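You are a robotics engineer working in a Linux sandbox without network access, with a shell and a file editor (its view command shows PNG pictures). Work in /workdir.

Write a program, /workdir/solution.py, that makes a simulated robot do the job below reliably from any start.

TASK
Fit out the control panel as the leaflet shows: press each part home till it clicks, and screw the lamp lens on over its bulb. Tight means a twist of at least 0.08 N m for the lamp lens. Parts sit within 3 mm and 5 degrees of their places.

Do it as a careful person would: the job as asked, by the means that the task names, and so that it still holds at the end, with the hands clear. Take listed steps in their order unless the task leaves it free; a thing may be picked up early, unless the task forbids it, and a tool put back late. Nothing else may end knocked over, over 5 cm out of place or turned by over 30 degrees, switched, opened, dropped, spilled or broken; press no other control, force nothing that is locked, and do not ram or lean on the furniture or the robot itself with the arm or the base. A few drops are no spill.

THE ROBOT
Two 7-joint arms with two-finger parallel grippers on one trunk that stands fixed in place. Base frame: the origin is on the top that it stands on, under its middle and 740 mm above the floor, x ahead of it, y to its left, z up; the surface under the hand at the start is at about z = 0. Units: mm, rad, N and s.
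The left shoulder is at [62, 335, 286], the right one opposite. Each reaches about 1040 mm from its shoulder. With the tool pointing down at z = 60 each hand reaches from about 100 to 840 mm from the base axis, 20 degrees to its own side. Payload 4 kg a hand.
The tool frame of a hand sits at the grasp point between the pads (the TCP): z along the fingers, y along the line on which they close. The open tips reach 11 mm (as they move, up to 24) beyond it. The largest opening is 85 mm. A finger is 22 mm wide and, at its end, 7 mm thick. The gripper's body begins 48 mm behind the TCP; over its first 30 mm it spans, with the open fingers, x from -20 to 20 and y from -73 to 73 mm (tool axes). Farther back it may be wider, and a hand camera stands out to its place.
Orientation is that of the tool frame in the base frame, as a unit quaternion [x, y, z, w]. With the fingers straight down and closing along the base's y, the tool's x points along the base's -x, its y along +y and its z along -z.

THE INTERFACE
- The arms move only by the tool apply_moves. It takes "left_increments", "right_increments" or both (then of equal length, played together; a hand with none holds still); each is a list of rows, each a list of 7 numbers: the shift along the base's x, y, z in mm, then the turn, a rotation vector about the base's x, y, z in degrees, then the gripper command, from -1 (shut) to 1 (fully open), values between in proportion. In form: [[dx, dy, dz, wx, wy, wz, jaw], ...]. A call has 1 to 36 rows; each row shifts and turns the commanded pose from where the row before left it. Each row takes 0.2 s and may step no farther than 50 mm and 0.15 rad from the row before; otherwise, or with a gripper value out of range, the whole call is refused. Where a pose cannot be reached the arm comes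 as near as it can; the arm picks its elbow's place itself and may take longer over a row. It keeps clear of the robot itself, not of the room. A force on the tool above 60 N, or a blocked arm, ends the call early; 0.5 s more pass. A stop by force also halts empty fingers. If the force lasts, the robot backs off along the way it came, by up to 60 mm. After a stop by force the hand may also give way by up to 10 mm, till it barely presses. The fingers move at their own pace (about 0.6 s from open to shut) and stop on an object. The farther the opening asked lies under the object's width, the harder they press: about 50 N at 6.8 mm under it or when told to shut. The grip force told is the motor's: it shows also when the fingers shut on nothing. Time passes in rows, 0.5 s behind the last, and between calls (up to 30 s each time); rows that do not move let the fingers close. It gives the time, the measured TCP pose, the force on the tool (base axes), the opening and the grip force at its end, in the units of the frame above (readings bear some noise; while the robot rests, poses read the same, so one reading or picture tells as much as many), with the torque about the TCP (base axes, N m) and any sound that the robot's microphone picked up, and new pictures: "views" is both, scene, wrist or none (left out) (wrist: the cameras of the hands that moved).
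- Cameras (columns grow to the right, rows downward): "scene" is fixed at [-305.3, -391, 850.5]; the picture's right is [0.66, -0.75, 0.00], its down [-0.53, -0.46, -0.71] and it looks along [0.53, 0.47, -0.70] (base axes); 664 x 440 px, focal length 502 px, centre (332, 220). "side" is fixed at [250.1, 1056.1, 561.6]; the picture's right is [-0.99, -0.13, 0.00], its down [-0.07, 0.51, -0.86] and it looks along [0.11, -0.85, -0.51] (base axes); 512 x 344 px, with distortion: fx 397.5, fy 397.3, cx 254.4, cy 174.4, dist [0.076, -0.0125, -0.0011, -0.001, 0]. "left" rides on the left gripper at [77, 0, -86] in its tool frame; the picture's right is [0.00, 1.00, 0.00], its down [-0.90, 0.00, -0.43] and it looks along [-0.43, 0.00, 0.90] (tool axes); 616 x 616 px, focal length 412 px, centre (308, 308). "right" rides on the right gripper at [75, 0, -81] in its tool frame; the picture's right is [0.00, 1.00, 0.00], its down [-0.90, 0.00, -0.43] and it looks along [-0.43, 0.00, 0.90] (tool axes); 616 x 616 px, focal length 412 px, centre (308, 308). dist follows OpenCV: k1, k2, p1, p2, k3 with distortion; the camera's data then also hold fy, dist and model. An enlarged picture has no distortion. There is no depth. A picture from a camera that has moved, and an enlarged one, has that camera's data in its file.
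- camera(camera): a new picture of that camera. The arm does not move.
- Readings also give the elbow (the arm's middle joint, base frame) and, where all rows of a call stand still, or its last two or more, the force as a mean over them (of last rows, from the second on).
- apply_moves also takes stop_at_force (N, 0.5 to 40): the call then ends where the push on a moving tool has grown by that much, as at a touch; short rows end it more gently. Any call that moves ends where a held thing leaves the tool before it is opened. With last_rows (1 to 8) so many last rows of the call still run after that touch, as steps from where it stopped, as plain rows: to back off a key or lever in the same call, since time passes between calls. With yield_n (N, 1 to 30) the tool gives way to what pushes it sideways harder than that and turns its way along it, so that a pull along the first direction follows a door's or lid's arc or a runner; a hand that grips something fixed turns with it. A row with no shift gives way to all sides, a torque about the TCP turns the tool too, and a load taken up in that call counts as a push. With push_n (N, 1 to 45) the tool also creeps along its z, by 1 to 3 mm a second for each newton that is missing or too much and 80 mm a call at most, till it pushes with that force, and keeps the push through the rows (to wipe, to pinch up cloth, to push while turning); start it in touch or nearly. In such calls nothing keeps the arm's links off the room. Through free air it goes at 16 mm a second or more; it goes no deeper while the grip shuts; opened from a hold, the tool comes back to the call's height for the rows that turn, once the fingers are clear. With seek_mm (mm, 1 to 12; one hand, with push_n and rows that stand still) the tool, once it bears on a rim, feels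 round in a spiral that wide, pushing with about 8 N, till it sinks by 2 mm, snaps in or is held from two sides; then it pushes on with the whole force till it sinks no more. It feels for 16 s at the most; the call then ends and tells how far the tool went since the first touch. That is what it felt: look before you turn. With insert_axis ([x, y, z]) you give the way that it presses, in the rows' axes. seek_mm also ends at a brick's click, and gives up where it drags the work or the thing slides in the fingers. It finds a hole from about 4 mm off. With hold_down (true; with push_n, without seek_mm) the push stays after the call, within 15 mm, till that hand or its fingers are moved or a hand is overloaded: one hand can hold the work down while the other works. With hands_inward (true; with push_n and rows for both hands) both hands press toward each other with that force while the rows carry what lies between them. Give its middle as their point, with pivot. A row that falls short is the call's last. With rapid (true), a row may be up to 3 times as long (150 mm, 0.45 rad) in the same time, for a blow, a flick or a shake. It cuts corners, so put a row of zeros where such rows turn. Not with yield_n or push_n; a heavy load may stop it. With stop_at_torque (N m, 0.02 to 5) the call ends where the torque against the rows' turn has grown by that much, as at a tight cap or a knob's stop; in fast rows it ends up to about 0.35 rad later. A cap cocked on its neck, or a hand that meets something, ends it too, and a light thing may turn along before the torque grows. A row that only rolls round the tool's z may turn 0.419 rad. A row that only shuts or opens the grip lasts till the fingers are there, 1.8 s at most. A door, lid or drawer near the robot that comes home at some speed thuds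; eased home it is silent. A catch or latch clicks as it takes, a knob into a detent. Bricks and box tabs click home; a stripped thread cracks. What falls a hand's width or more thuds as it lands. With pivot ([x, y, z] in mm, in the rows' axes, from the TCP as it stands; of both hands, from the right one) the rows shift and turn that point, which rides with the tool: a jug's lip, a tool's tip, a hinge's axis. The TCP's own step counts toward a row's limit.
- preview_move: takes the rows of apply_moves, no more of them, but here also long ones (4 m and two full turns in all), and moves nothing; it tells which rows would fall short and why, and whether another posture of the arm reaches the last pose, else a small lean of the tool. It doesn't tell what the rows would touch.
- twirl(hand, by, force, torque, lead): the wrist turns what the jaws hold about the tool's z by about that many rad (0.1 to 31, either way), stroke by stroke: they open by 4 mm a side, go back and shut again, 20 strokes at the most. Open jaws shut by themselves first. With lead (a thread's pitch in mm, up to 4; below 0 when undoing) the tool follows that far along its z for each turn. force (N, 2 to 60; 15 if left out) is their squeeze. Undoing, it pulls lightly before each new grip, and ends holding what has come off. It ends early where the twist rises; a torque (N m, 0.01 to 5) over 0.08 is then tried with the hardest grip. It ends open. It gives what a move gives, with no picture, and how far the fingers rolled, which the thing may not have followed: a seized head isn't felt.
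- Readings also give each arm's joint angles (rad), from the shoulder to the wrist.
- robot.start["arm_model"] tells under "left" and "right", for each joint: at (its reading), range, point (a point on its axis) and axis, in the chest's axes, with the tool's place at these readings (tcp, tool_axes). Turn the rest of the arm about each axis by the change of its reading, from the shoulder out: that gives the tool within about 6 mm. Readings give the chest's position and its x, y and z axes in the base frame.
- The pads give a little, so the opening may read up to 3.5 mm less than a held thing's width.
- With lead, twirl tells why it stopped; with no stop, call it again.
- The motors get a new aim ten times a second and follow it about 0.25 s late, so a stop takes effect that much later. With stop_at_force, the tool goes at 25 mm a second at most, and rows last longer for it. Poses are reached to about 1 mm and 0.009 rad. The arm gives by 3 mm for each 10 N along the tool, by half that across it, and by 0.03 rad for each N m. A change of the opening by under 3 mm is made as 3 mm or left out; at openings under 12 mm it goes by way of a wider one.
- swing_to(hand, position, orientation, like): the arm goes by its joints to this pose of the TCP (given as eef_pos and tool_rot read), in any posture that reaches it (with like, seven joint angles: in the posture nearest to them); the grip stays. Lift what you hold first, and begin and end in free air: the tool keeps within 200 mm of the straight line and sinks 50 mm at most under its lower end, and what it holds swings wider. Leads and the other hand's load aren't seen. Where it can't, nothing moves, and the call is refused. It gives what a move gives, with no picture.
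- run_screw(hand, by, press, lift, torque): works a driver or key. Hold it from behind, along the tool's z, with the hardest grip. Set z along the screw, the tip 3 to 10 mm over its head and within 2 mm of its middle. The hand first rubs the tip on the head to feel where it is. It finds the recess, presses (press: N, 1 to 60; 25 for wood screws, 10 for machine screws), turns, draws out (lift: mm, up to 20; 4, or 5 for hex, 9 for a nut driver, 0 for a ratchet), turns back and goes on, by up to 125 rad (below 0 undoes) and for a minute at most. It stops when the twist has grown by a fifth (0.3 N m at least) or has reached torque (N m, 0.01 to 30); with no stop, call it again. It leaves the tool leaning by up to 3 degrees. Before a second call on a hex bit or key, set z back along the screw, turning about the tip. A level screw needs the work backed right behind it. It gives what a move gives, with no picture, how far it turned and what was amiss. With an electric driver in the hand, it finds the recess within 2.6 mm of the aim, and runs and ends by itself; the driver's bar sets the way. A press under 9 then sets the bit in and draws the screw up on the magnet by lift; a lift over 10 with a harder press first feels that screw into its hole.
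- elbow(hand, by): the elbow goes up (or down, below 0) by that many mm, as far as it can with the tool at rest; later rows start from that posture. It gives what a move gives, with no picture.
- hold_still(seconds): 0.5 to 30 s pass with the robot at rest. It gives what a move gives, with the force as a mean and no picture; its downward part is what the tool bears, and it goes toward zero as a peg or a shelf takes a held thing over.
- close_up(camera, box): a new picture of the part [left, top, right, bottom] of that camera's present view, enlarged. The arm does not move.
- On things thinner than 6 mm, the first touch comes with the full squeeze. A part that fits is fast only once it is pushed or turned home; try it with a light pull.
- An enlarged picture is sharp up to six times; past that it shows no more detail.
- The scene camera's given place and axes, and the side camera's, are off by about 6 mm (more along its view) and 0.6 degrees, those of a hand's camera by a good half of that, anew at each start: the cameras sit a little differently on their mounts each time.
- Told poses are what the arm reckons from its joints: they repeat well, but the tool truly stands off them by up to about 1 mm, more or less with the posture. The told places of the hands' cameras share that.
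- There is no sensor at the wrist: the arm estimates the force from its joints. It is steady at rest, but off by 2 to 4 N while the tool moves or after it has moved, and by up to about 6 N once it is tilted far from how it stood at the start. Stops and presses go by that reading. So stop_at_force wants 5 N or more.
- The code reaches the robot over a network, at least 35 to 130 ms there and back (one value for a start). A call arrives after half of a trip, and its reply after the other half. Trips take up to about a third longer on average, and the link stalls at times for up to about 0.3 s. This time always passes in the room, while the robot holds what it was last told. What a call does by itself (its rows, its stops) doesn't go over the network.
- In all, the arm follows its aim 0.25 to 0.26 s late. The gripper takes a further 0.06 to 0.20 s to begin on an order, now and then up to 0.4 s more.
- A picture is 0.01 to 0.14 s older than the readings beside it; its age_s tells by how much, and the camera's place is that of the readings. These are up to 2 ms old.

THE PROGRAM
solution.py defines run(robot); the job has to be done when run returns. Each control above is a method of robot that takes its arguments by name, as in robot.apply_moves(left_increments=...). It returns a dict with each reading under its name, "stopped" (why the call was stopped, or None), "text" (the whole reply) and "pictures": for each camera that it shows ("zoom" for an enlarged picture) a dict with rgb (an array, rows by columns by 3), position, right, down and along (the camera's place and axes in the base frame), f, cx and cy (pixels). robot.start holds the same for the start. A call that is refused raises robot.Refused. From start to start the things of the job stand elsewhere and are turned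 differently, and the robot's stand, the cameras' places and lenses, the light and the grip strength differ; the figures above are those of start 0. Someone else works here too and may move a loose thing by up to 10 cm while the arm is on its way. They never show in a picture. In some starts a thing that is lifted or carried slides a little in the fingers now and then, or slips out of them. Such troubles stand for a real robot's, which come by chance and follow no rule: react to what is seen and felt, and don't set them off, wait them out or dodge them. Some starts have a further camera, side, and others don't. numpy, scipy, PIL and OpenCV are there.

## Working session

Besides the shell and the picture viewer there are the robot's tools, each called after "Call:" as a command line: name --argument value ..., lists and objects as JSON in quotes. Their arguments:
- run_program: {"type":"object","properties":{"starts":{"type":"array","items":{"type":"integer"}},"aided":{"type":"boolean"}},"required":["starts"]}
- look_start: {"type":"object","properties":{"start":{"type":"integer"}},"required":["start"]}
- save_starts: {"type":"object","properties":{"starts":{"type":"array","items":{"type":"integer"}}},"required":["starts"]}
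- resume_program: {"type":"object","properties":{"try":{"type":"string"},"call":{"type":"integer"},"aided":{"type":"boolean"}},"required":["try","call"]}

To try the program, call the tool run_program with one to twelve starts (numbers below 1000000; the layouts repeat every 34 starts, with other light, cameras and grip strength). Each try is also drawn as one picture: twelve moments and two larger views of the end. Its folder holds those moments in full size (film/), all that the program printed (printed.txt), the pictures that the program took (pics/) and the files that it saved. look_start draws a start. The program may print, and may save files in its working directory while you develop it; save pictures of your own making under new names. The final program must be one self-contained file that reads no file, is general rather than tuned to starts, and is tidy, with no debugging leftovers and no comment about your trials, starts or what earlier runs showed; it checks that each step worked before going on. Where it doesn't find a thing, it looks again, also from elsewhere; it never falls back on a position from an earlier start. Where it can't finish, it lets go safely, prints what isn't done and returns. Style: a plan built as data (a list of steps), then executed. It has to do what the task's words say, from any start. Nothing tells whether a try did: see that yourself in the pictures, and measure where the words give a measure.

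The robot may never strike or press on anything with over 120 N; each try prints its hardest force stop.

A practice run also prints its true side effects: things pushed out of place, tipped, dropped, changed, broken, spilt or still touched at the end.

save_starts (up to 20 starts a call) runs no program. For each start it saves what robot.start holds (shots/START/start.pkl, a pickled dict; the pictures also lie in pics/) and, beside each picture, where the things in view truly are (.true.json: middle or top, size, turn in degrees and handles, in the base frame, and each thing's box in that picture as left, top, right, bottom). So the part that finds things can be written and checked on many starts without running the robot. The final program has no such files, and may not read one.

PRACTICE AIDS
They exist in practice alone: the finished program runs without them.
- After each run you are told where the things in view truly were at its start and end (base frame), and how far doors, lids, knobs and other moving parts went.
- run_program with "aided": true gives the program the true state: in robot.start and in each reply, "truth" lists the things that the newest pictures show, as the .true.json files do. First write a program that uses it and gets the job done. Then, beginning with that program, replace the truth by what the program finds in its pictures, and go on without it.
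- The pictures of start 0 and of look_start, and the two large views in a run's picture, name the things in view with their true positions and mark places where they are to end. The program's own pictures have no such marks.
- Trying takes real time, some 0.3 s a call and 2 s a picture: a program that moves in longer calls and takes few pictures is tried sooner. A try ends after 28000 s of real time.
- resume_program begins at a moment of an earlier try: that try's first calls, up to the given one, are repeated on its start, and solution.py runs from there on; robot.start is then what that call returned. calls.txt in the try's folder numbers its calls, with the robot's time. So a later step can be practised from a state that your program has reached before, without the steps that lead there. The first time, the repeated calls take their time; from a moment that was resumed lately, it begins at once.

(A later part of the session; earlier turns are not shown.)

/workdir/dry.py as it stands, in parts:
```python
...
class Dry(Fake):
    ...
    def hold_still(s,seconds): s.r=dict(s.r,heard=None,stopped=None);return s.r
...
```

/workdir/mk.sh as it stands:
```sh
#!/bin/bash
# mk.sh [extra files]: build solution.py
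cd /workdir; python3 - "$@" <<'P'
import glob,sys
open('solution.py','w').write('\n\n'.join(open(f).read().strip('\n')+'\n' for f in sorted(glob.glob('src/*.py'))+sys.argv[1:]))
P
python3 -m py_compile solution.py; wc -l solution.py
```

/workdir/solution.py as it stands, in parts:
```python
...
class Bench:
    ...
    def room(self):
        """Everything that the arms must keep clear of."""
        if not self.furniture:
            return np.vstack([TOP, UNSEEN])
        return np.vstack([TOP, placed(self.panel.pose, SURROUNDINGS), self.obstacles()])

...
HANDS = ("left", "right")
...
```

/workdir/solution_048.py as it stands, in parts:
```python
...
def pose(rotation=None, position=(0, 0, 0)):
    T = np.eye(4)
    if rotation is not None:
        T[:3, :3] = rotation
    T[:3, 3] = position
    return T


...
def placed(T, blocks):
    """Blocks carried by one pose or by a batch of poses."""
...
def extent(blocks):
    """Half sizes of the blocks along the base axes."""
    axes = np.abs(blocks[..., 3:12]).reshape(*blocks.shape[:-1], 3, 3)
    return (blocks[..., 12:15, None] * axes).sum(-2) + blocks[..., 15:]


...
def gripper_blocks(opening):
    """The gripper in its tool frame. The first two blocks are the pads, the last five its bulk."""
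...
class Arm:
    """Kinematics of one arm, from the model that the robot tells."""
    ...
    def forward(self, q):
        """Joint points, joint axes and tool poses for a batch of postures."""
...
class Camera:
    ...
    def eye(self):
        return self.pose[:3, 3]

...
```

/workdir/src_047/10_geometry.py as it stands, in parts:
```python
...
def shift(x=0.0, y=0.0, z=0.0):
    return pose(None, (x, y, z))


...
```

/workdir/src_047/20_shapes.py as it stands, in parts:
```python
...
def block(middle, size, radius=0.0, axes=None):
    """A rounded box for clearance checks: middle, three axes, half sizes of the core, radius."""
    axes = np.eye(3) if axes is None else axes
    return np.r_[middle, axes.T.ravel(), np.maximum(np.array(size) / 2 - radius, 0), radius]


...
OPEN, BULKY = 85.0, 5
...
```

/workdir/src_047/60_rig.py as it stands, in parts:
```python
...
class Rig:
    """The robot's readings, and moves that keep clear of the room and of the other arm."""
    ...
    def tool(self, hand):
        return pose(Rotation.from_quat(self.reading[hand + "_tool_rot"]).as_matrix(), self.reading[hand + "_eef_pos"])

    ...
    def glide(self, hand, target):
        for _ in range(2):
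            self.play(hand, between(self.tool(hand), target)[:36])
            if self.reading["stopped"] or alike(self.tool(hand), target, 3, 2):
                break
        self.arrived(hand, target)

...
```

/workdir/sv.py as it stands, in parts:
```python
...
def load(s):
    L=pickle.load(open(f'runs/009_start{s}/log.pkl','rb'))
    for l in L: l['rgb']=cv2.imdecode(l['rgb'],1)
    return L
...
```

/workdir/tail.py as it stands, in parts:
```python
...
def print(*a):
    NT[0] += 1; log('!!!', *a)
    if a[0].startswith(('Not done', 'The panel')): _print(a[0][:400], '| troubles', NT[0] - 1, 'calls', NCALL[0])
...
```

View /workdir/pics/probe320.png

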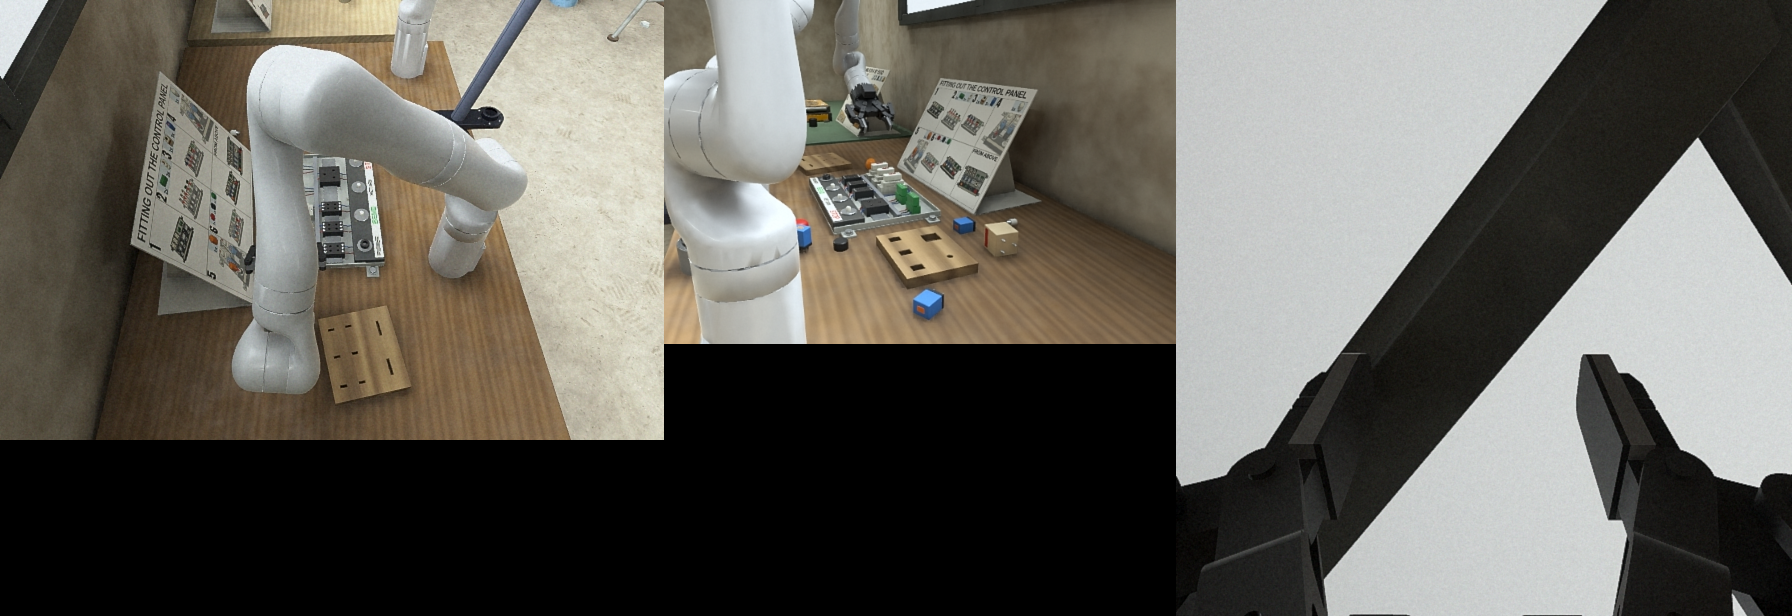

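```bash
cd /workdir && sed -n 1,75p src/55_bench.py && cat > probe2.py <<'E'
def run(robot):
    import pickle
    from PIL import Image
    rig = Rig(robot, lambda: np.array([block((0, 0, -500), (10, 10, 10))]))
    rig.jaw["right"] = OPEN
    out = []
    base = rig.tool("right")
    rig.glide("right", shift(-120, 0, 0) @ base)
    for k, (dx, dy, dz) in enumerate([(-120, 0, 0), (-120, 0, -100), (-120, 0, -200), (-120, 150, -200), (-120, 150, -100)]):
        try:
            rig.glide("right", shift(dx, dy, dz) @ base)
        except Trouble as e:
            print(e)
        robot.hold_still(seconds=0.6)
        p = robot.camera(camera="right")["pictures"]["right"]
        out.append(p)
        Image.fromarray(p["rgb"]).save(f"w{k}.png")
    pickle.dump(out, open("w.pkl", "wb"))
E
./mk.sh probe2.py
```

```text
# ---- The bench -------------------------------------------------------------------------------------------------------

BENCH_LOW, BENCH_HIGH = np.array([-395.0, -648.0]), np.array([410.0, 648.0])
HERE = np.eye(4)
MARGIN = 0.8
PROOF = 1.52
TOP = block((350, 0, -100), (1600, 2800, 200))
# Beside the panel's origin: the wall, and what may stand on the neighbours' benches.
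SURROUNDINGS = np.array([block((620, 0, 500), (400, 2800, 1000))]
                        + [block((100, s * 1000, 65), (1200, 680, 130)) for s in (-1, 1)]
                        + [block((350, s * 1000, 140), (500, 680, 280)) for s in (-1, 1)])
UNSEEN = np.array([block((350, 0, 30), (1000, 2400, 60)), block((700, 0, 140), (520, 1300, 290)),
                   block((900, 0, 500), (360, 2400, 1000))])


class Thing:
    """Something on the bench. A part also has a record: how often it was tried and shifted, the margin that
    the fingers keep from its surroundings and, if it has a thread, how far it was turned and whether it is tight."""

    def __init__(self, kind, model, T):
        self.kind, self.model, self.pose = kind, model, T
        self.seat = self.hand = self.grip = None
        self.tries, self.shifts, self.margin, self.certain = 0, 0, MARGIN, False
        self.turned, self.tight = 0.0, False

    @property
    def middle(self):
        return apply(self.pose, self.model.middle)

    @property
    def blocks(self):
        return placed(self.pose, self.model.blocks)


def flat_poses(xs, ys, yaws):
    grid = grid_of(xs, ys, np.radians(yaws)).reshape(-1, 3)
    return poses_of(Rotation.from_rotvec(grid * Z).as_matrix(), grid * [1, 1, 0])


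class Bench:
    """What is known of the bench: the panel, the furniture around it and the parts."""

    def __init__(self):
        self.models = {kind: Model(solids, 120 if kind == "bulb" else 240, "button" in kind)
                       for kind, solids in part_solids().items()}
        self.panel_model = Model(panel_solids(), 1000)
        self.panel, self.furniture, self.parts, self.lost, self.leads, self.refuted = None, [], [], [], [], []
        self.mounts = {hand: np.eye(4) for hand in HANDS}
        self.casts = {hand: np.zeros(2) for hand in HANDS}

    def things(self, without=()):
        return [thing for thing in [self.panel] + self.furniture + self.parts if thing and thing not in without]

    def obstacles(self, without=()):
        return np.vstack([thing.blocks for thing in self.things(without) if not thing.hand])

    def room(self):
        """Everything that the arms must keep clear of."""
        if not self.furniture:
            return np.vstack([TOP, UNSEEN])
        return np.vstack([TOP, placed(self.panel.pose, SURROUNDINGS), self.obstacles()])

    def seat(self, kind, number):
        return self.panel.pose @ shift(*SEATS[kind][number])

    def seat_in(self, view, seat):
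        """A seat's pose, corrected by where one view shows the panel around it."""
        panel, _ = fit(self.panel_model, self.panel.pose, self.prepare([view]), (2.5, 1.5, 1, 0.6), spread_of(1.0, 0.2), seat)
        return panel @ inverse(self.panel.pose) @ seat

    def fitted(self, kind, number):
        return next((part for part in self.parts if (part.kind, part.seat) == (kind, number)), None)

    def vacancy(self, kind):
        """The first seat for this kind of part that is still empty."""
2691 solution.py
```

Call:
resume_program --try "049_start6014" --call 320 --aided true

```text
start 6014: the program ran to its end; ended at 633 s after 16 calls; force stops 0; side effects: none; picture: runs/052_start6014/film.png
truly, at the start (base frame, mm): porcelain fuse middle [507.0, 558.0, 12.0], turned -8.0 degrees; porcelain fuse middle [263.0, 369.0, 12.0], turned -8.0 degrees; porcelain fuse middle [364.0, 583.0, 12.0], turned 145.0 degrees; link plug middle [416.0, 353.0, 19.0], turned 178.0 degrees; link plug middle [140.0, 450.0, 7.0], turned 22.0 degrees; blue relay middle [454.0, -58.0, 11.0], turned -177.0 degrees; blue relay middle [435.0, 66.0, 30.0], turned 111.0 degrees; blue relay middle [280.0, -267.0, 11.0], turned -150.0 degrees; brake timer middle [470.0, -159.0, 22.0], turned 79.0 degrees; pilot bulb middle [552.0, -74.0, 7.0], turned 176.0 degrees; lamp lens middle [402.0, 439.0, 15.0], turned -109.0 degrees; green button head middle [97.0, -83.0, 8.0], turned -106.0 degrees; black button head middle [205.0, -38.0, 8.0], turned -68.0 degrees; red button head middle [142.0, 61.0, 12.0], turned 167.0 degrees; relay holder middle [330.0, -130.0, 9.0], turned -90.0 degrees; leaflet middle [588.0, 214.0, 133.0], turned -86.0 degrees
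truly, at the end (base frame, mm): porcelain fuse middle [388.0, 305.0, 35.0], turned 90.0 degrees; porcelain fuse middle [388.0, 253.0, 35.0], turned -90.0 degrees; porcelain fuse middle [388.0, 201.0, 35.0], turned 90.0 degrees; link plug middle [388.0, 132.0, 30.0], turned -90.0 degrees; link plug middle [388.0, 62.0, 31.0], turned 90.0 degrees; blue relay middle [454.0, -58.0, 11.0], turned -177.0 degrees; blue relay middle [139.0, -17.0, 22.0], turned 45.0 degrees; blue relay middle [280.0, -267.0, 11.0], turned -150.0 degrees; brake timer middle [470.0, -159.0, 22.0], turned 79.0 degrees; pilot bulb middle [552.0, -74.0, 7.0], turned 176.0 degrees; lamp lens middle [402.0, 439.0, 15.0], turned -109.0 degrees; black button head middle [205.0, -38.0, 8.0], turned -68.0 degrees; red button head middle [142.0, 61.0, 12.0], turned 167.0 degrees; leaflet middle [588.0, 214.0, 133.0], turned -86.0 degrees; fuse holder middle [268.0, 528.0, 9.0], turned -81.0 degrees
```

```bash
cd /workdir && cp solution_048.py solution.py && python3 - <<'E'
import pickle, numpy as np
from PIL import Image
P=pickle.load(open('runs/052_start6014/w.pkl','rb'))
for p in P: print(np.round(p['position']), np.round(p['along'],2))
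m=Image.new('RGB',(616*3,616))
for i,k in enumerate((0,2,3)): m.paste(Image.fromarray(P[k]['rgb']),(616*i,0))
m.save('pics/w.png')
E
```

```text
[ 480. -357.  555.] [0.84 0.53 0.15]
[ 479. -356.  454.] [0.84 0.53 0.16]
[ 480. -357.  355.] [0.84 0.53 0.16]
[ 478. -207.  354.] [0.84 0.53 0.15]
[ 480. -206.  455.] [0.84 0.53 0.15]
```

View /workdir/pics/w.png

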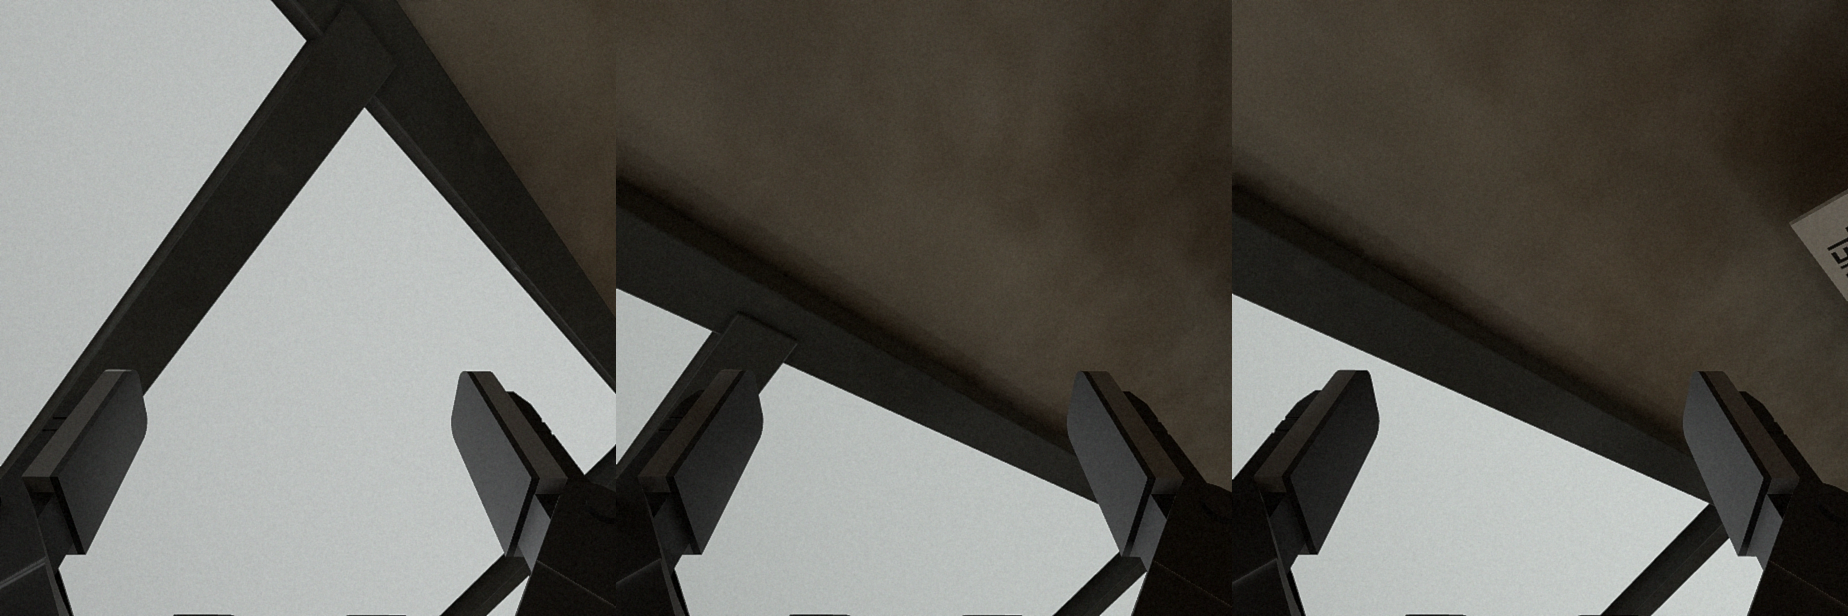

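```bash
cd /workdir && python3 - <<'E'
import pickle, numpy as np
exec(open('solution_048.py').read())
P=pickle.load(open('runs/052_start6014/w.pkl','rb'))
def ray(p,u,v):
    d=np.array(p['along'])+np.array(p['right'])*(u-p['cx'])/p['f']+np.array(p['down'])*(v-p['cy'])/p['f']
    return np.array(p['position']),d/np.linalg.norm(d)
def tri(rs):
    A=sum(np.eye(3)-np.outer(d,d) for o,d in rs);b=sum((np.eye(3)-np.outer(d,d))@o for o,d in rs)
    x=np.linalg.solve(A,b);return np.round(x,1),[round(float(np.linalg.norm(np.cross(x-o,d))),1) for o,d in rs]
print(tri([ray(P[0],352,3),ray(P[2],122,313)]))
print(tri([ray(P[0],396,66),ray(P[2],181,342)]))
s=pickle.load(open('shots/0/start.pkl','rb'))
chest=pose(np.array(s["chest axes"]).T, s["chest position"])
arm=Arm(s["arm_model"]["right"],chest)
a=np.array([0.763, 0.033, 0.923, 1.71, 1.658, -0.442, 2.22]);b=np.array([1.063, 0.798, 1.091, 1.847, 2.321, -1.035, 1.854])
t=arm.forward(np.linspace(a,b,21))[2]
B=placed(t,gripper_blocks(59.6))
for k in range(8):
    x=(B[k,:,0]+extent(B[k])[:,0]);j=x.argmax();print(k,round(x.max(),1),np.round(B[k,j,:3]))
E
```

```text
(array([ 706. , -306.6,  458.1]), [1.4, 1.4])
(array([ 707.7, -268. ,  459.1]), [1.2, 1.2])
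0 708.8 [ 690. -306.  618.]
1 713.6 [ 695. -284.  591.]
2 716.5 [ 698. -264.  563.]
3 717.5 [ 699. -244.  534.]
4 716.7 [ 699. -226.  505.]
5 714.1 [ 697. -210.  476.]
6 709.7 [ 693. -195.  446.]
7 703.4 [ 687. -182.  416.]
```

```bash
cd /workdir; python3 - <<'E'
import pickle, numpy as np, glob, os
from PIL import Image
exec(open('solution_048.py').read())
ims=[]
for n in range(34):
    s=pickle.load(open(f'shots/{n}/start.pkl','rb'))
    xs=[]
    for h in HANDS:
        T=pose(Rotation.from_quat(s[h+"_tool_rot"]).as_matrix(), s[h+"_eef_pos"])
        B=placed(T,gripper_blocks(85));xs.append(round((B[:,0]+extent(B)[:,0]).max()))
    for c in ('scene','side'):
        if c in s['pictures']:
            p=s['pictures'][c]; ims.append((p['along'][2],n,c,p['rgb'],p['along']))
    print(n,xs,end='; ')
ims.sort(key=lambda t:-t[0])
print([(n,c,np.round(a,1).tolist()) for z,n,c,_,a in ims[:12]])
m=Image.new('RGB',(4*450,3*300))
for i,(z,n,c,rgb,a) in enumerate(ims[:12]): m.paste(Image.fromarray(rgb).resize((450,300)),(450*(i%4),300*(i//4)))
m.save('pics/room.png')
E
```

```text
0 [487, 420]; 1 [507, 428]; 2 [496, 497]; 3 [590, 410]; 4 [637, 484]; 5 [509, 220]; 6 [483, 539]; 7 [593, 546]; 8 [468, 422]; 9 [467, 479]; 10 [485, 548]; 11 [479, 516]; 12 [417, 417]; 13 [492, 532]; 14 [590, 495]; 15 [489, 502]; 16 [550, 588]; 17 [418, 474]; 18 [507, 425]; 19 [500, 487]; 20 [588, 513]; 21 [463, 554]; 22 [468, 426]; 23 [494, 465]; 24 [591, 260]; 25 [470, 483]; 26 [488, 513]; 27 [505, 462]; 28 [477, 469]; 29 [558, 492]; 30 [513, 427]; 31 [474, 483]; 32 [503, 497]; 33 [472, 540]; [(24, 'side', [0.6, 0.8, -0.2]), (22, 'side', [0.5, -0.9, -0.2]), (4, 'side', [0.6, 0.7, -0.2]), (7, 'side', [0.5, 0.8, -0.2]), (15, 'side', [0.2, 1.0, -0.3]), (18, 'side', [0.5, -0.8, -0.3]), (29, 'side', [0.1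, 1.0, -0.3]), (27, 'side', [-0.2, 0.9, -0.3]), (14, 'side', [0.5, 0.8, -0.3]), (10, 'side', [0.4, 0.9, -0.3]), (13, 'side', [0.2, 0.9, -0.3]), (5, 'side', [0.4, 0.9, -0.3])]
```

View /workdir/pics/room.png

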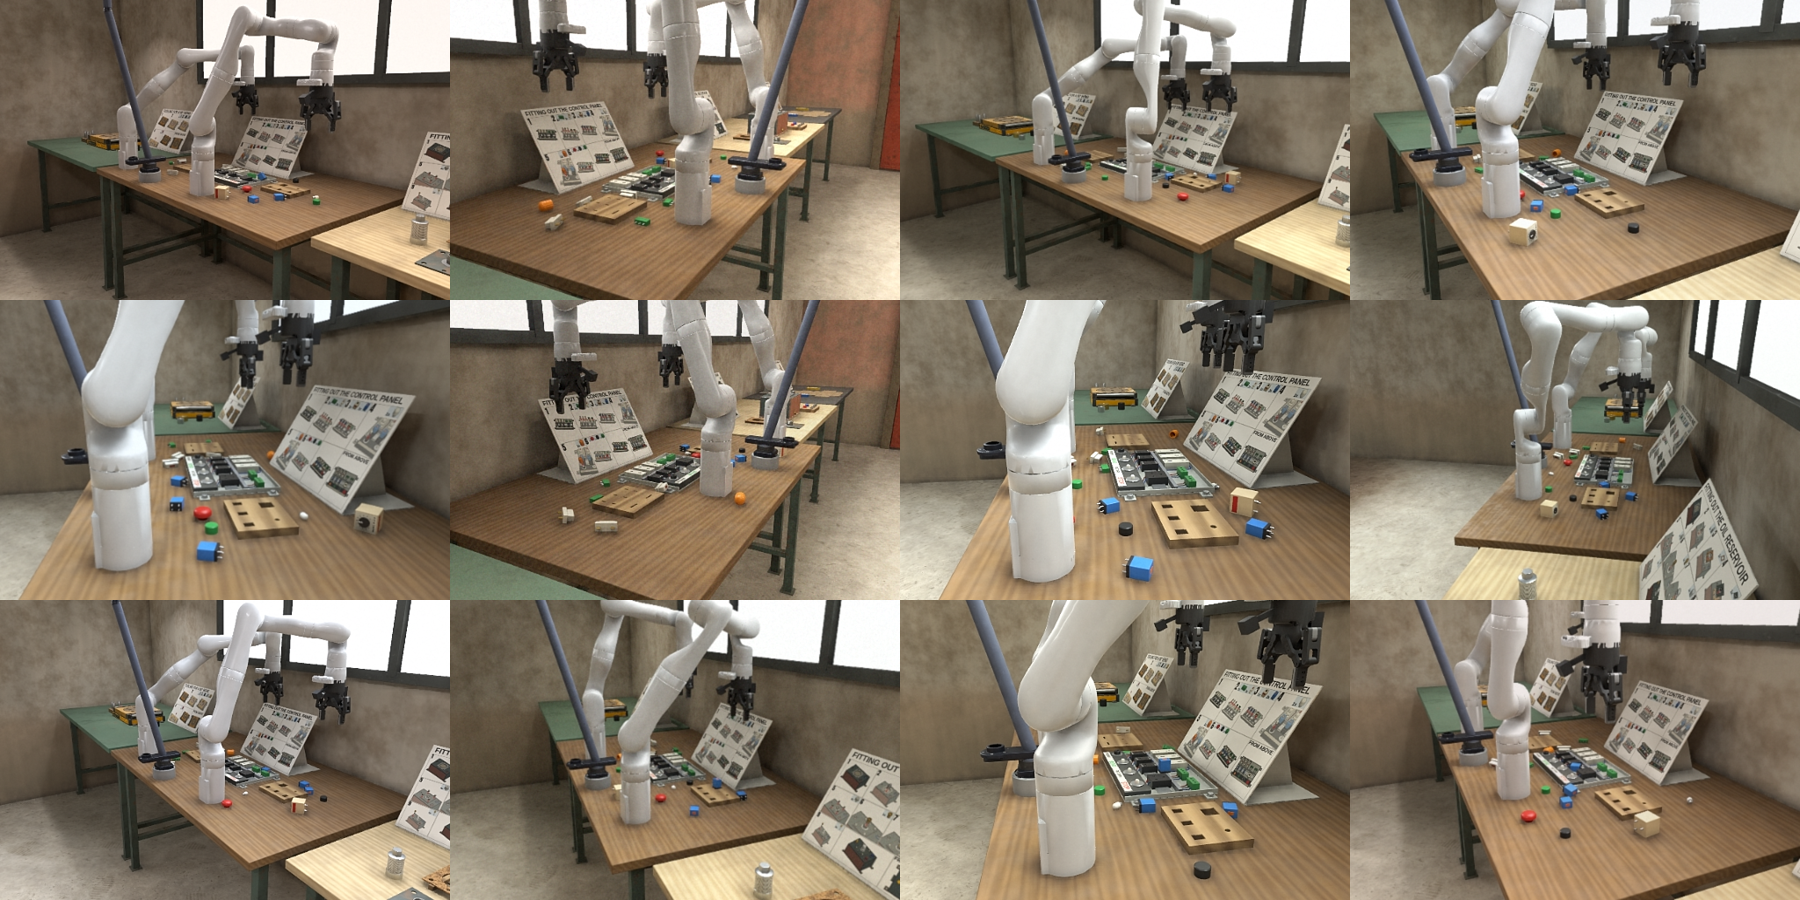

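```bash
cd /workdir && python3 - <<'E'
import pickle, numpy as np, cv2
from scipy.ndimage import map_coordinates, gaussian_filter1d
from scipy.signal import find_peaks
P=pickle.load(open('runs/052_start6014/w.pkl','rb'))
# brightness as a function of the slope dz/dx of the ray, averaged along y: horizontal edges show as steps
for k,p in enumerate(P):
    g=p['rgb'].astype(float).mean(2); sl=np.linspace(-0.7,0.8,1500); prof=[]
    for s in sl:
        ys=(np.linspace(-220,-120,60) if k<3 else np.linspace(-200,-100,60))
        d=np.stack([np.full(60,230.),ys-p['position'][1],np.full(60,230*s)],1)
        u=d@p['right']/(d@p['along'])*p['f']+p['cx'];v=d@p['down']/(d@p['along'])*p['f']+p['cy']
        ok=(u>0)&(u<615)&(v>0)&(v<365)
        prof.append(np.log(map_coordinates(g,[v[ok],u[ok]],order=1).mean()) if ok.sum()>8 else np.nan)
    dp=gaussian_filter1d(np.array(prof),2,order=1)
    pk,_=find_peaks(np.nan_to_num(np.abs(dp)),height=0.012)
    print(k,np.round(p['position'],1),[(round(sl[i],3),round(dp[i],3)) for i in pk])
E
grep -n "UNSEEN\|SURROUNDINGS" src/*.py; sed -n 1,60p src/70_eyes.py; cat dryall.sh
```

```text
0 [ 479.8 -357.1  555.3] [(np.float64(-0.506), np.float64(-0.115)), (np.float64(-0.342), np.float64(0.087)), (np.float64(-0.334), np.float64(-0.041)), (np.float64(-0.319), np.float64(-0.024)), (np.float64(-0.313), np.float64(-0.031)), (np.float64(-0.306), np.float64(0.343))]
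1 [ 478.7 -356.1  454.1] [(np.float64(-0.133), np.float64(-0.018)), (np.float64(-0.097), np.float64(-0.021)), (np.float64(-0.082), np.float64(-0.017)), (np.float64(-0.064), np.float64(0.029)), (np.float64(0.101), np.float64(0.259))]
2 [ 479.5 -356.9  355. ] [(np.float64(0.24), np.float64(-0.023)), (np.float64(0.272), np.float64(-0.017)), (np.float64(0.291), np.float64(-0.029)), (np.float64(0.302), np.float64(-0.033)), (np.float64(0.308), np.float64(-0.03)), (np.float64(0.315), np.float64(0.015)), (np.float64(0.322), np.float64(0.012)), (np.float64(0.355), np.float64(-0.025)), (np.float64(0.362), np.float64(0.072))]
3 [ 478.5 -207.3  353.8] [(np.float64(0.239), np.float64(-0.022)), (np.float64(0.285), np.float64(-0.03)), (np.float64(0.3), np.float64(-0.051)), (np.float64(0.306), np.float64(-0.059)), (np.float64(0.314), np.float64(0.08)), (np.float64(0.323), np.float64(0.015)), (np.float64(0.362), np.float64(0.058)), (np.float64(0.527), np.float64(0.304))]
4 [ 479.7 -206.   454.7] [(np.float64(-0.139), np.float64(-0.021)), (np.float64(-0.105), np.float64(-0.017)), (np.float64(-0.094), np.float64(-0.033)), (np.float64(-0.085), np.float64(-0.024)), (np.float64(-0.071), np.float64(0.032)), (np.float64(0.097), np.float64(0.294))]
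src/55_bench.py:9:SURROUNDINGS = np.array([block((620, 0, 500), (400, 2800, 1000))]
src/55_bench.py:12:UNSEEN = np.array([block((350, 0, 30), (1000, 2400, 60)), block((700, 0, 140), (520, 1300, 290)),
src/55_bench.py:60:            return np.vstack([TOP, UNSEEN])
src/55_bench.py:61:        return np.vstack([TOP, placed(self.panel.pose, SURROUNDINGS), self.obstacles()])
# ---- Looking ---------------------------------------------------------------------------------------------------------

CLEAR_SIGHT = unit([-0.2, 0, 1])
AHEAD, ACROSS = (180, 150, 210), (90, -90, 60, -60)
FIRST_LOOKS = ((310, 110, (90, 135)), (330, 300, (180, 135)), (200, 0, (180, 90)))


class Eyes:
    """Takes pictures with the hands' cameras and keeps the knowledge of the bench up to date."""

    def __init__(self, rig, bench):
        self.rig, self.bench, self.cameras = rig, bench, {}
        for hand in HANDS:
            view = View(rig.reading["pictures"][hand], hand, 1e3)
            self.cameras[hand] = Camera(inverse(rig.tool(hand)) @ view.told, view.f, view.centre, view.rgb)

    def look(self, hand, spot=None, radius=0.0):
        """A view of everything, or an enlarged one of what lies around a spot."""
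        rig, camera = self.rig, self.cameras[hand]
        rig.call("hold_still", seconds=0.5)
        box, distance = np.r_[0, 0, camera.size], 480.0
        if spot is not None:
            standing = rig.tool(hand) @ camera.pose @ self.bench.mounts[hand]
            pixel, distance = camera.project(apply(camera.pose @ inverse(standing), spot))
            half = int(np.clip(radius * camera.f / distance, 52, camera.size.min() / 2))
            pixel = np.clip(pixel.round(), half, camera.size - half)
            box = np.r_[pixel - half, pixel + half]
        view = View(rig.robot.close_up(camera=hand, box=[int(side) for side in box])["pictures"]["zoom"], hand, distance)
        view.robot = screens(rig.own_blocks())
        return view

    def face(self, spot, distance, hands, yaws, tilt=0.0):
        """Bring the camera of an empty hand to where it sees the spot above the fingers; gives the hand or None."""
        options, fixed, hands = [], self.rig.fixed(), [hand for hand in hands if hand not in self.rig.loads]
        for lean in (tilt, tilt - 35, tilt + 25):
            for hand, yaw in itertools.product(hands, yaws):
                R = turn(Z, yaw) @ DOWN @ turn(Y, -lean)
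                tool = pose(R, spot - R @ (self.cameras[hand].eye + distance * CLEAR_SIGHT))
                free = clearance(placed(tool, self.rig.hand_blocks(hand)), np.vstack([fixed, LOW_AIR]), 30)[0] > 25
                if free and self.in_sight(spot, tool, hand) and (best := self.rig.posture_for(hand, [tool], fixed)):
                    options.append((best[0] + max(-SIDE[hand] * tool[1, 3], 0) / 100, hand, tool))
            if options:
                break
        for _, hand, tool in sorted(options, key=lambda option: option[0])[:2]:
            try:
                self.rig.visit(hand, [tool])
                self.rig.set_jaw(hand, OPEN)
                other = self.rig.body(OTHER[hand], self.rig.joints(OTHER[hand]))
                if clearance(other, rod(spot, tool[:3, 3], 1)[None], 100)[0] < 0.25 * distance:
                    self.rig.park(OTHER[hand])
                return hand
            except Trouble:
                continue
        return None

    def in_sight(self, spot, tool, hand):
        """Whether neither the leaflet nor the robot's stand would hide the spot."""
        eye = apply(tool, self.cameras[hand].eye)
        tall = np.vstack([TRUNK, self.rig.columns] + [thing.blocks for thing in self.bench.furniture[:1]])
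        return clearance(rod(eye, spot + 45 * unit(eye - spot), 1)[None], tall, 1)[0] > 0
cd /workdir; OMP_NUM_THREADS=1 OPENBLAS_NUM_THREADS=1 xargs -P2 -L1 sh -c 'python3 dry.py $0 $1 2>&1 | tail -2 | tr "\n" " " | cut -c1-250; echo' < drylist.txt | grep . > dryall.txt
```

```bash
cd /workdir && python3 - <<'E'
p='src/55_bench.py';s=open(p).read()
old=s[s.index("# Beside the panel's origin"):s.index("\n\nclass Thing")]
new='''# Beside the panel's origin: the wall, its window frame, and what may stand on the neighbours' benches.
SURROUNDINGS = np.array([block((620, 0, 750), (400, 2800, 1500)), block((575, 0, 960), (400, 2800, 1080))]
                        + [block((100, s * 1000, 65), (1200, 680, 130)) for s in (-1, 1)]
                        + [block((350, s * 1000, 140), (500, 680, 280)) for s in (-1, 1)])
UNSEEN = np.array([block((350, 0, 30), (1000, 2400, 60)), block((700, 0, 140), (520, 1300, 290)),
                   block((850, 0, 750), (400, 2400, 1500))])
'''
open(p,'w').write(s.replace(old,new))
E
./mk.sh; diff solution.py solution_048.py; sed -n 60,146p src/70_eyes.py; cat src/90_job.py; cp dryall.txt dryall_old.txt; cut -c1-150 dryall_old.txt | head -40; head -c 900 dry.py
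```

```text
2671 solution.py
1079,1080c1079,1080
< # Beside the panel's origin: the wall, its window frame, and what may stand on the neighbours' benches.
< SURROUNDINGS = np.array([block((620, 0, 750), (400, 2800, 1500)), block((575, 0, 960), (400, 2800, 1080))]
---
> # Beside the panel's origin: the wall, and what may stand on the neighbours' benches.
> SURROUNDINGS = np.array([block((620, 0, 500), (400, 2800, 1000))]
1084c1084
<                    block((850, 0, 750), (400, 2400, 1500))])
---
>                    block((900, 0, 500), (360, 2400, 1000))])
        return clearance(rod(eye, spot + 45 * unit(eye - spot), 1)[None], tall, 1)[0] > 0

    def find_panel(self):
        views = []
        for x, y, yaws in FIRST_LOOKS:
            for hand in HANDS:
                if self.face(np.array([x, SIDE[hand] * y, 0.0]), 480, [hand], [SIDE[hand] * yaw for yaw in yaws]):
                    views.append(self.look(hand))
            if views and self.bench.find_panel(views):
                return views
        raise Missing("the panel is nowhere to be seen")

    def sweep(self, stations):
        """Views of places on the bench, each given with the camera's distance, the hand's yaws and its tilt."""
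        views = []
        for place, distance, yaws, tilt in stations:
            if hand := self.face(place, distance, HANDS, yaws, tilt):
                views.append(self.look(hand))
        return views

    def stations(self, places, distance, yaws, tilt=0.0):
        """Stations for a sweep over places that are given from the panel's middle."""
        return [(apply(self.bench.panel.pose, (x, y, 0)), distance, yaws, tilt) for x, y in places]

    def overview(self):
        stations = []
        for s in (1, -1):
            stations += self.stations([(150, s * 110), (-190, s * 150), (-190, s * 440), (110, s * 420)], 480, AHEAD)
            stations += self.stations([(-20, s * 400)], 480, ACROSS[:2])
        return stations

    def survey(self):
        """Find the panel, calibrate the cameras on it, and find the furniture and the parts."""
        bench = self.bench
        views = self.find_panel()
        for hand in HANDS:
            s = SIDE[hand]
            for x, y, yaw in ((0, 0, s * 90), (-20, s * 70, 180), (0, -s * 20, -s * 90)):
                if self.face(apply(bench.panel.pose, (x, y, 20)), 300, [hand], (yaw, yaw - 25, yaw + 25)):
                    views.append(self.look(hand))
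        bench.calibrate(views)
        views += self.sweep(self.overview())
        bench.find_furniture(views)
        self.confirm(bench.find_parts(views))

    def confirm(self, finds):
        """Take a close look at the best of some faint finds, and add those that prove to be missing parts."""
        bench, tried = self.bench, []
        for part in finds:
            fresh = all(np.linalg.norm(part.middle - place) > 20 for kind, place in tried if kind == part.kind)
            if len(tried) < 6 and fresh and bench.missing(part.kind) and bench.plausible(part):
                tried.append((part.kind, part.middle))
                if view := self.study(part, []):
                    T, share = pinpoint(part.model, part.pose, bench.prepare([view]))
                    part.pose = tidied(part.kind, bench.settled(part, T, view.eye))
                    if bench.trust(part.model, T, share, [view]) + share > PROOF and bench.plausible(part):
                        bench.adopt(part)
                    else:
                        bench.refuted.append(tried[-1])

    def tours(self):
        """Sweeps for a search: around the leads, in the panel, over the whole bench, and from ever other sides."""
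        leads, self.bench.leads = self.bench.leads[-2:], []
        yield [(lead, 330, yaws, 0) for lead in leads for yaws in (AHEAD + (0,), ACROSS, (135, -135, 45, -45))]
        yield [station for yaws in (AHEAD, (90, 60), (-90, -60)) for station in self.stations([(0, 80), (0, -80)], 250, yaws)]
        yield self.overview() + self.stations([(0, 0)], 400, AHEAD)
        rows = [[(x, y) for y in range(-540, 541, 216)] for x in (190, -30, -230)]
        for yaws, tilt in ((AHEAD, 0), (ACROSS, 15), ((135, -135, 0), 25)):
            yield self.stations(rows[0] + rows[1][::-1] + rows[2], 330, yaws, tilt)

    def search(self, kinds):
        """Look till no part of these kinds is missing, or there is nowhere left to look."""
        for stations in self.tours():
            if not any(map(self.bench.missing, kinds)):
                break
            if views := self.sweep(stations):
                self.bench.review(views)
                self.confirm(self.bench.find_parts(views))

    def study(self, part, seen):
        """A close view of a part from above, from a side that the views so far lack; or None."""
        ways = [np.degrees(np.arctan2(*(view.eye - part.middle)[1::-1])) + 180 for view in seen]
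        yaws = sorted(range(0, 360, 45), key=lambda yaw: sum(math.cos(math.radians(yaw - way)) for way in ways))
        for distance, choice in itertools.product((230, 320), (yaws[:3], yaws)):
            if hand := self.face(part.middle, distance, HANDS, choice):
                return self.look(hand, part.middle, part.model.radius + 30)
        return None
# ---- The plan --------------------------------------------------------------------------------------------------------

PATIENCE, ROUNDS = 12, 2
# What ends an attempt at a step: a trouble, or a computation that a useless picture has left without data.
MISHAPS = (Trouble, ArithmeticError, LookupError, ValueError)
Step = collections.namedtuple("Step", "name action arguments needs")
PRESSING = ("press in", Work.press_in, ())
FASTENINGS = {"lens": ("screw on", Work.screw_on, ("press in the bulb",))}


def plan():
    """The job as a list of steps, in the leaflet's order; each names the steps that it can't do without."""
    steps = [Step("survey the bench", Work.survey, (), ())]
    for kind, seats in SEATS.items():
        for number in range(len(seats)):
            name = f"{kind} {number + 1} of {len(seats)}" if len(seats) > 1 else f"the {kind}"
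            verb, action, needs = FASTENINGS.get(kind, PRESSING)
            steps.append(Step(f"{verb} {name}", action, (kind, number), (steps[0].name, *needs)))
    steps.append(Step("look the panel over", Work.look_over, (), tuple(step.name for step in steps)))
    return steps + [Step("take the hands clear", Work.retire, (), ())]


def carry_out(work, step):
    """Try a step till it works; gives None then, and otherwise the last reason why it didn't."""
    reason, patience = None, PATIENCE
    work.rig.barred.clear()
    while patience > 0:
        try:
            if reason:
                work.recover()
            step.action(work, *step.arguments)
            return None
        except MISHAPS as mishap:
            reason, patience = str(mishap), patience - getattr(mishap, "cost", 2)
            print(f"{step.name}: {reason}")
    with contextlib.suppress(*MISHAPS):
        work.recover()
    return reason


def run(robot):
    """Work through the plan; if anything stays undone, go through it again. Steps that are done do nothing."""
    work, undone = Work(robot), {}
    for _ in range(ROUNDS):
        undone = {}
        for step in plan():
            lacking = [name for name in step.needs if name in undone]
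            if reason := f"it needs the step '{lacking[0]}'" if lacking else carry_out(work, step):
                undone[step.name] = reason
        if not undone:
            print("The panel is fitted out.")
            return
    print("Not done: " + "; ".join(f"{name} ({reason})" for name, reason in undone.items()))
The panel is fitted out. | troubles 0 calls 381 0 sim 677 calls 381 cpu 70 
The panel is fitted out. | troubles 0 calls 401 1 sim 727 calls 401 cpu 80 
The panel is fitted out. | troubles 0 calls 390 2 sim 662 calls 390 cpu 65 
The panel is fitted out. | troubles 0 calls 388 3 sim 652 calls 388 cpu 65 
The panel is fitted out. | troubles 0 calls 389 4 sim 687 calls 389 cpu 45 
The panel is fitted out. | troubles 0 calls 384 5 sim 667 calls 384 cpu 44 
The panel is fitted out. | troubles 0 calls 396 6 sim 713 calls 396 cpu 59 
The panel is fitted out. | troubles 0 calls 403 7 sim 703 calls 403 cpu 52 
The panel is fitted out. | troubles 0 calls 406 8 sim 731 calls 406 cpu 48 
The panel is fitted out. | troubles 0 calls 427 9 sim 764 calls 427 cpu 51 
The panel is fitted out. | troubles 0 calls 398 10 sim 681 calls 398 cpu 50 
The panel is fitted out. | troubles 0 calls 417 11 sim 713 calls 417 cpu 58 
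The panel is fitted out. | troubles 0 calls 403 12 sim 679 calls 403 cpu 57 
The panel is fitted out. | troubles 0 calls 431 13 sim 773 calls 431 cpu 58 
The panel is fitted out. | troubles 0 calls 437 14 sim 765 calls 437 cpu 54 
The panel is fitted out. | troubles 0 calls 384 15 sim 693 calls 384 cpu 53 
The panel is fitted out. | troubles 0 calls 375 17 sim 644 calls 375 cpu 44 
The panel is fitted out. | troubles 1 calls 488 18 sim 916 calls 488 cpu 77 
call cap 
The panel is fitted out. | troubles 0 calls 427 19 sim 714 calls 427 cpu 46 
The panel is fitted out. | troubles 0 calls 417 20 sim 707 calls 417 cpu 48 
The panel is fitted out. | troubles 0 calls 372 21 sim 626 calls 372 cpu 43 
The panel is fitted out. | troubles 0 calls 386 22 sim 652 calls 386 cpu 42 
The panel is fitted out. | troubles 0 calls 375 23 sim 661 calls 375 cpu 42 
The panel is fitted out. | troubles 0 calls 388 24 sim 677 calls 388 cpu 46 
The panel is fitted out. | troubles 0 calls 397 25 sim 671 calls 397 cpu 44 
The panel is fitted out. | troubles 0 calls 393 26 sim 675 calls 393 cpu 47 
The panel is fitted out. | troubles 0 calls 412 27 sim 700 calls 412 cpu 41 
The panel is fitted out. | troubles 0 calls 400 29 sim 704 calls 400 cpu 39 
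The panel is fitted out. | troubles 0 calls 395 30 sim 709 calls 395 cpu 45 
The panel is fitted out. | troubles 0 calls 403 31 sim 677 calls 403 cpu 38 
The panel is fitted out. | troubles 0 calls 388 32 sim 680 calls 388 cpu 46 
The panel is fitted out. | troubles 0 calls 372 33 sim 631 calls 372 cpu 48 
call cap 
"""dry.py S [run/call]: whole job on a kinematic stand-in with vision stubbed out; logs to dry/S/log.txt"""
import sys,os,pickle,glob
S=int(sys.argv[1]);os.makedirs(f'/workdir/dry/{S}',exist_ok=True);os.chdir(f'/workdir/dry/{S}')
for _f in sorted(glob.glob('/workdir/src/*.py'))+['/workdir/tail.py','/workdir/fake.py']: exec(compile(open(_f).read(),_f,'exec'))
checkpoint=lambda rig:None
class Dry(Fake):
    held={}
    def apply_moves(s,**k):
        s.r=dict(s.r,heard=None,stopped=None);super().apply_moves(**k);w=WORK[0]
        for h in HANDS:
            if h+'_increments' not in k: continue
            if k[h+'_increments'][-1][6]>-1: s.held.pop(h,None)
            elif h not in s.held and GRASP: s.held[h]=GRASP.pop()
            if h in s.held: s.r[h+'_grip_width']=s.held[h]
        if 'push_n' in k: s.r['heard']='snap'
        return s.r
    def twirl(s,hand,**k):
        s.held.pop(
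```

View /workdir/runs/049_start6019/film.png

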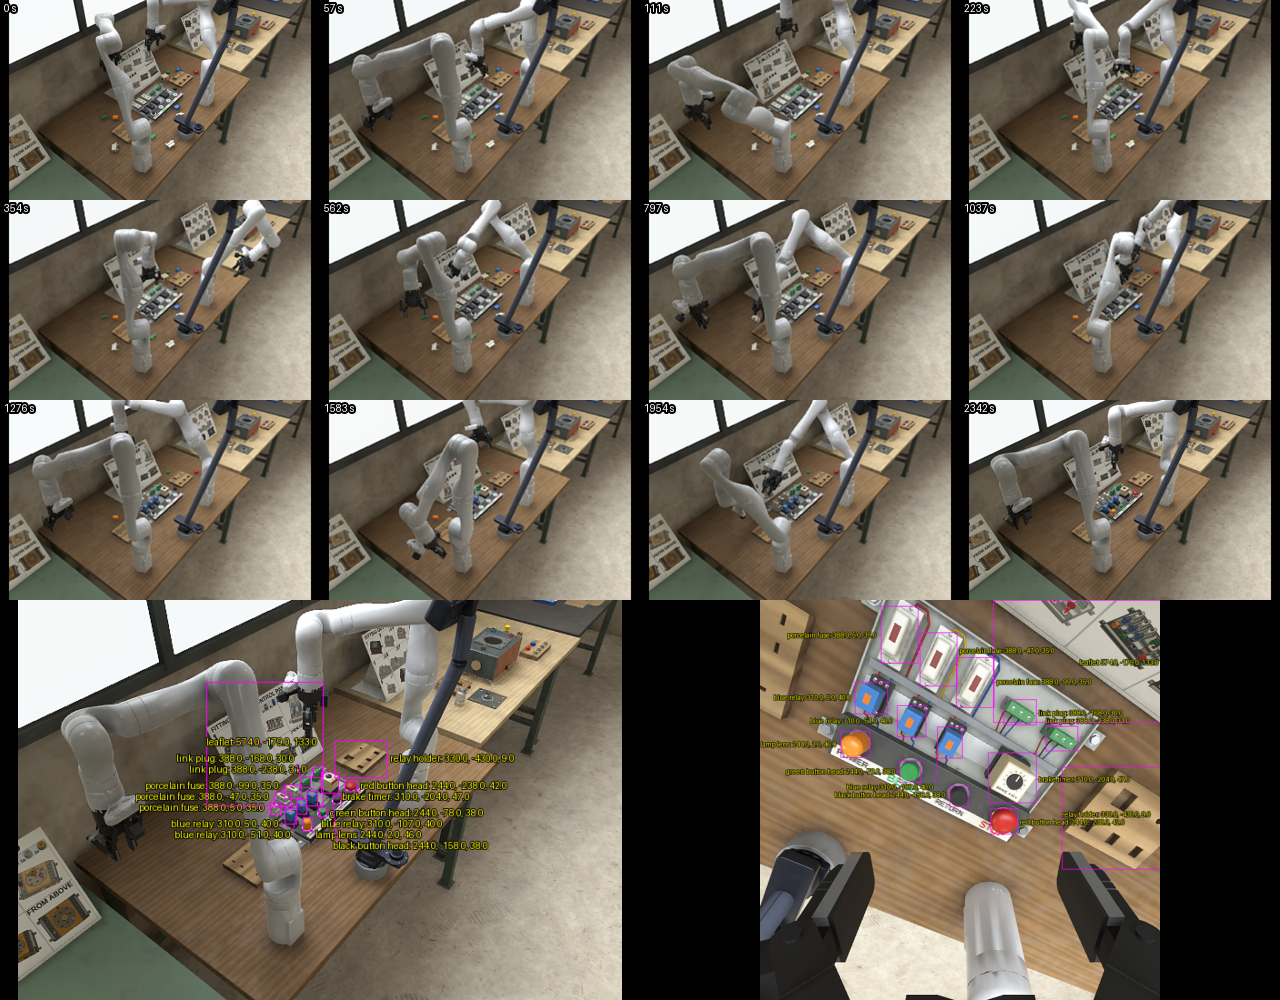

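```bash
cd /workdir && bash dryall.sh; cut -c1-150 dryall.txt
```

```text
Still running in the background as job /tmp/bash_jobs.1000/ecd62dd86d03 (pid 13110).
```

```bash
cd /workdir && cat /tmp/bash_jobs.1000/ecd62dd86d03/stdout | sed 's/The panel is fitted out. |/OK/'; ./mk.sh; md5sum solution.py; grep -c -i -E "truth|pickle|open\(" solution.py; python3 -c "print([(n,n%34) for n in range(7001,7041)])"
```

```text
OK troubles 0 calls 382 0 sim 680 calls 382 cpu 59 
OK troubles 0 calls 401 1 sim 726 calls 401 cpu 65 
OK troubles 0 calls 390 2 sim 660 calls 390 cpu 55 
OK troubles 0 calls 389 3 sim 657 calls 389 cpu 52 
OK troubles 0 calls 389 4 sim 688 calls 389 cpu 53 
OK troubles 0 calls 384 5 sim 665 calls 384 cpu 53 
OK troubles 0 calls 402 6 sim 720 calls 402 cpu 57 
OK troubles 0 calls 404 7 sim 706 calls 404 cpu 56 
OK troubles 0 calls 407 8 sim 734 calls 407 cpu 58 
OK troubles 0 calls 427 9 sim 766 calls 427 cpu 66 
OK troubles 0 calls 398 10 sim 679 calls 398 cpu 52 
OK troubles 0 calls 418 11 sim 718 calls 418 cpu 58 
OK troubles 0 calls 403 12 sim 676 calls 403 cpu 55 
OK troubles 0 calls 431 13 sim 772 calls 431 cpu 60 
OK troubles 0 calls 437 14 sim 763 calls 437 cpu 60 
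OK troubles 0 calls 384 15 sim 691 calls 384 cpu 55 
OK troubles 0 calls 375 17 sim 641 calls 375 cpu 51 
OK troubles 1 calls 489 18 sim 926 calls 489 cpu 80 
call cap 
OK troubles 0 calls 427 19 sim 711 calls 427 cpu 61 
OK troubles 0 calls 418 20 sim 710 calls 418 cpu 55 
OK troubles 0 calls 372 21 sim 625 calls 372 cpu 47 
OK troubles 0 calls 387 22 sim 654 calls 387 cpu 52 
OK troubles 0 calls 376 23 sim 661 calls 376 cpu 51 
OK troubles 0 calls 389 24 sim 677 calls 389 cpu 48 
OK troubles 0 calls 398 25 sim 675 calls 398 cpu 45 
OK troubles 0 calls 393 26 sim 673 calls 393 cpu 50 
OK troubles 0 calls 411 27 sim 697 calls 411 cpu 45 
OK troubles 0 calls 407 28 sim 726 calls 407 cpu 63 
OK troubles 0 calls 400 29 sim 702 calls 400 cpu 58 
OK troubles 0 calls 397 30 sim 713 calls 397 cpu 80 
OK troubles 0 calls 404 31 sim 680 calls 404 cpu 70 
OK troubles 0 calls 389 32 sim 683 calls 389 cpu 71 
OK troubles 0 calls 372 33 sim 629 calls 372 cpu 64 
2671 solution.py
d40f460e32f47b3397ff42b7e4d822a8  solution.py
0
[(7001, 31), (7002, 32), (7003, 33), (7004, 0), (7005, 1), (7006, 2), (7007, 3), (7008, 4), (7009, 5), (7010, 6), (7011, 7), (7012, 8), (7013, 9), (7014, 10), (7015, 11), (7016, 12), (7017, 13), (7018, 14), (7019, 15), (7020, 16), (7021, 17), (7022, 18), (7023, 19), (7024, 20), (7025, 21), (7026, 22), (7027, 23), (7028, 24), (7029, 25), (7030, 26), (7031, 27), (7032, 28), (7033, 29), (7034, 30), (7035, 31), (7036, 32), (7037, 33), (7038, 0), (7039, 1), (7040, 2)]
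```

```bash
cd /workdir && cp solution.py solution_053.py && cp -r src src_053
```

```text
(no output)
```

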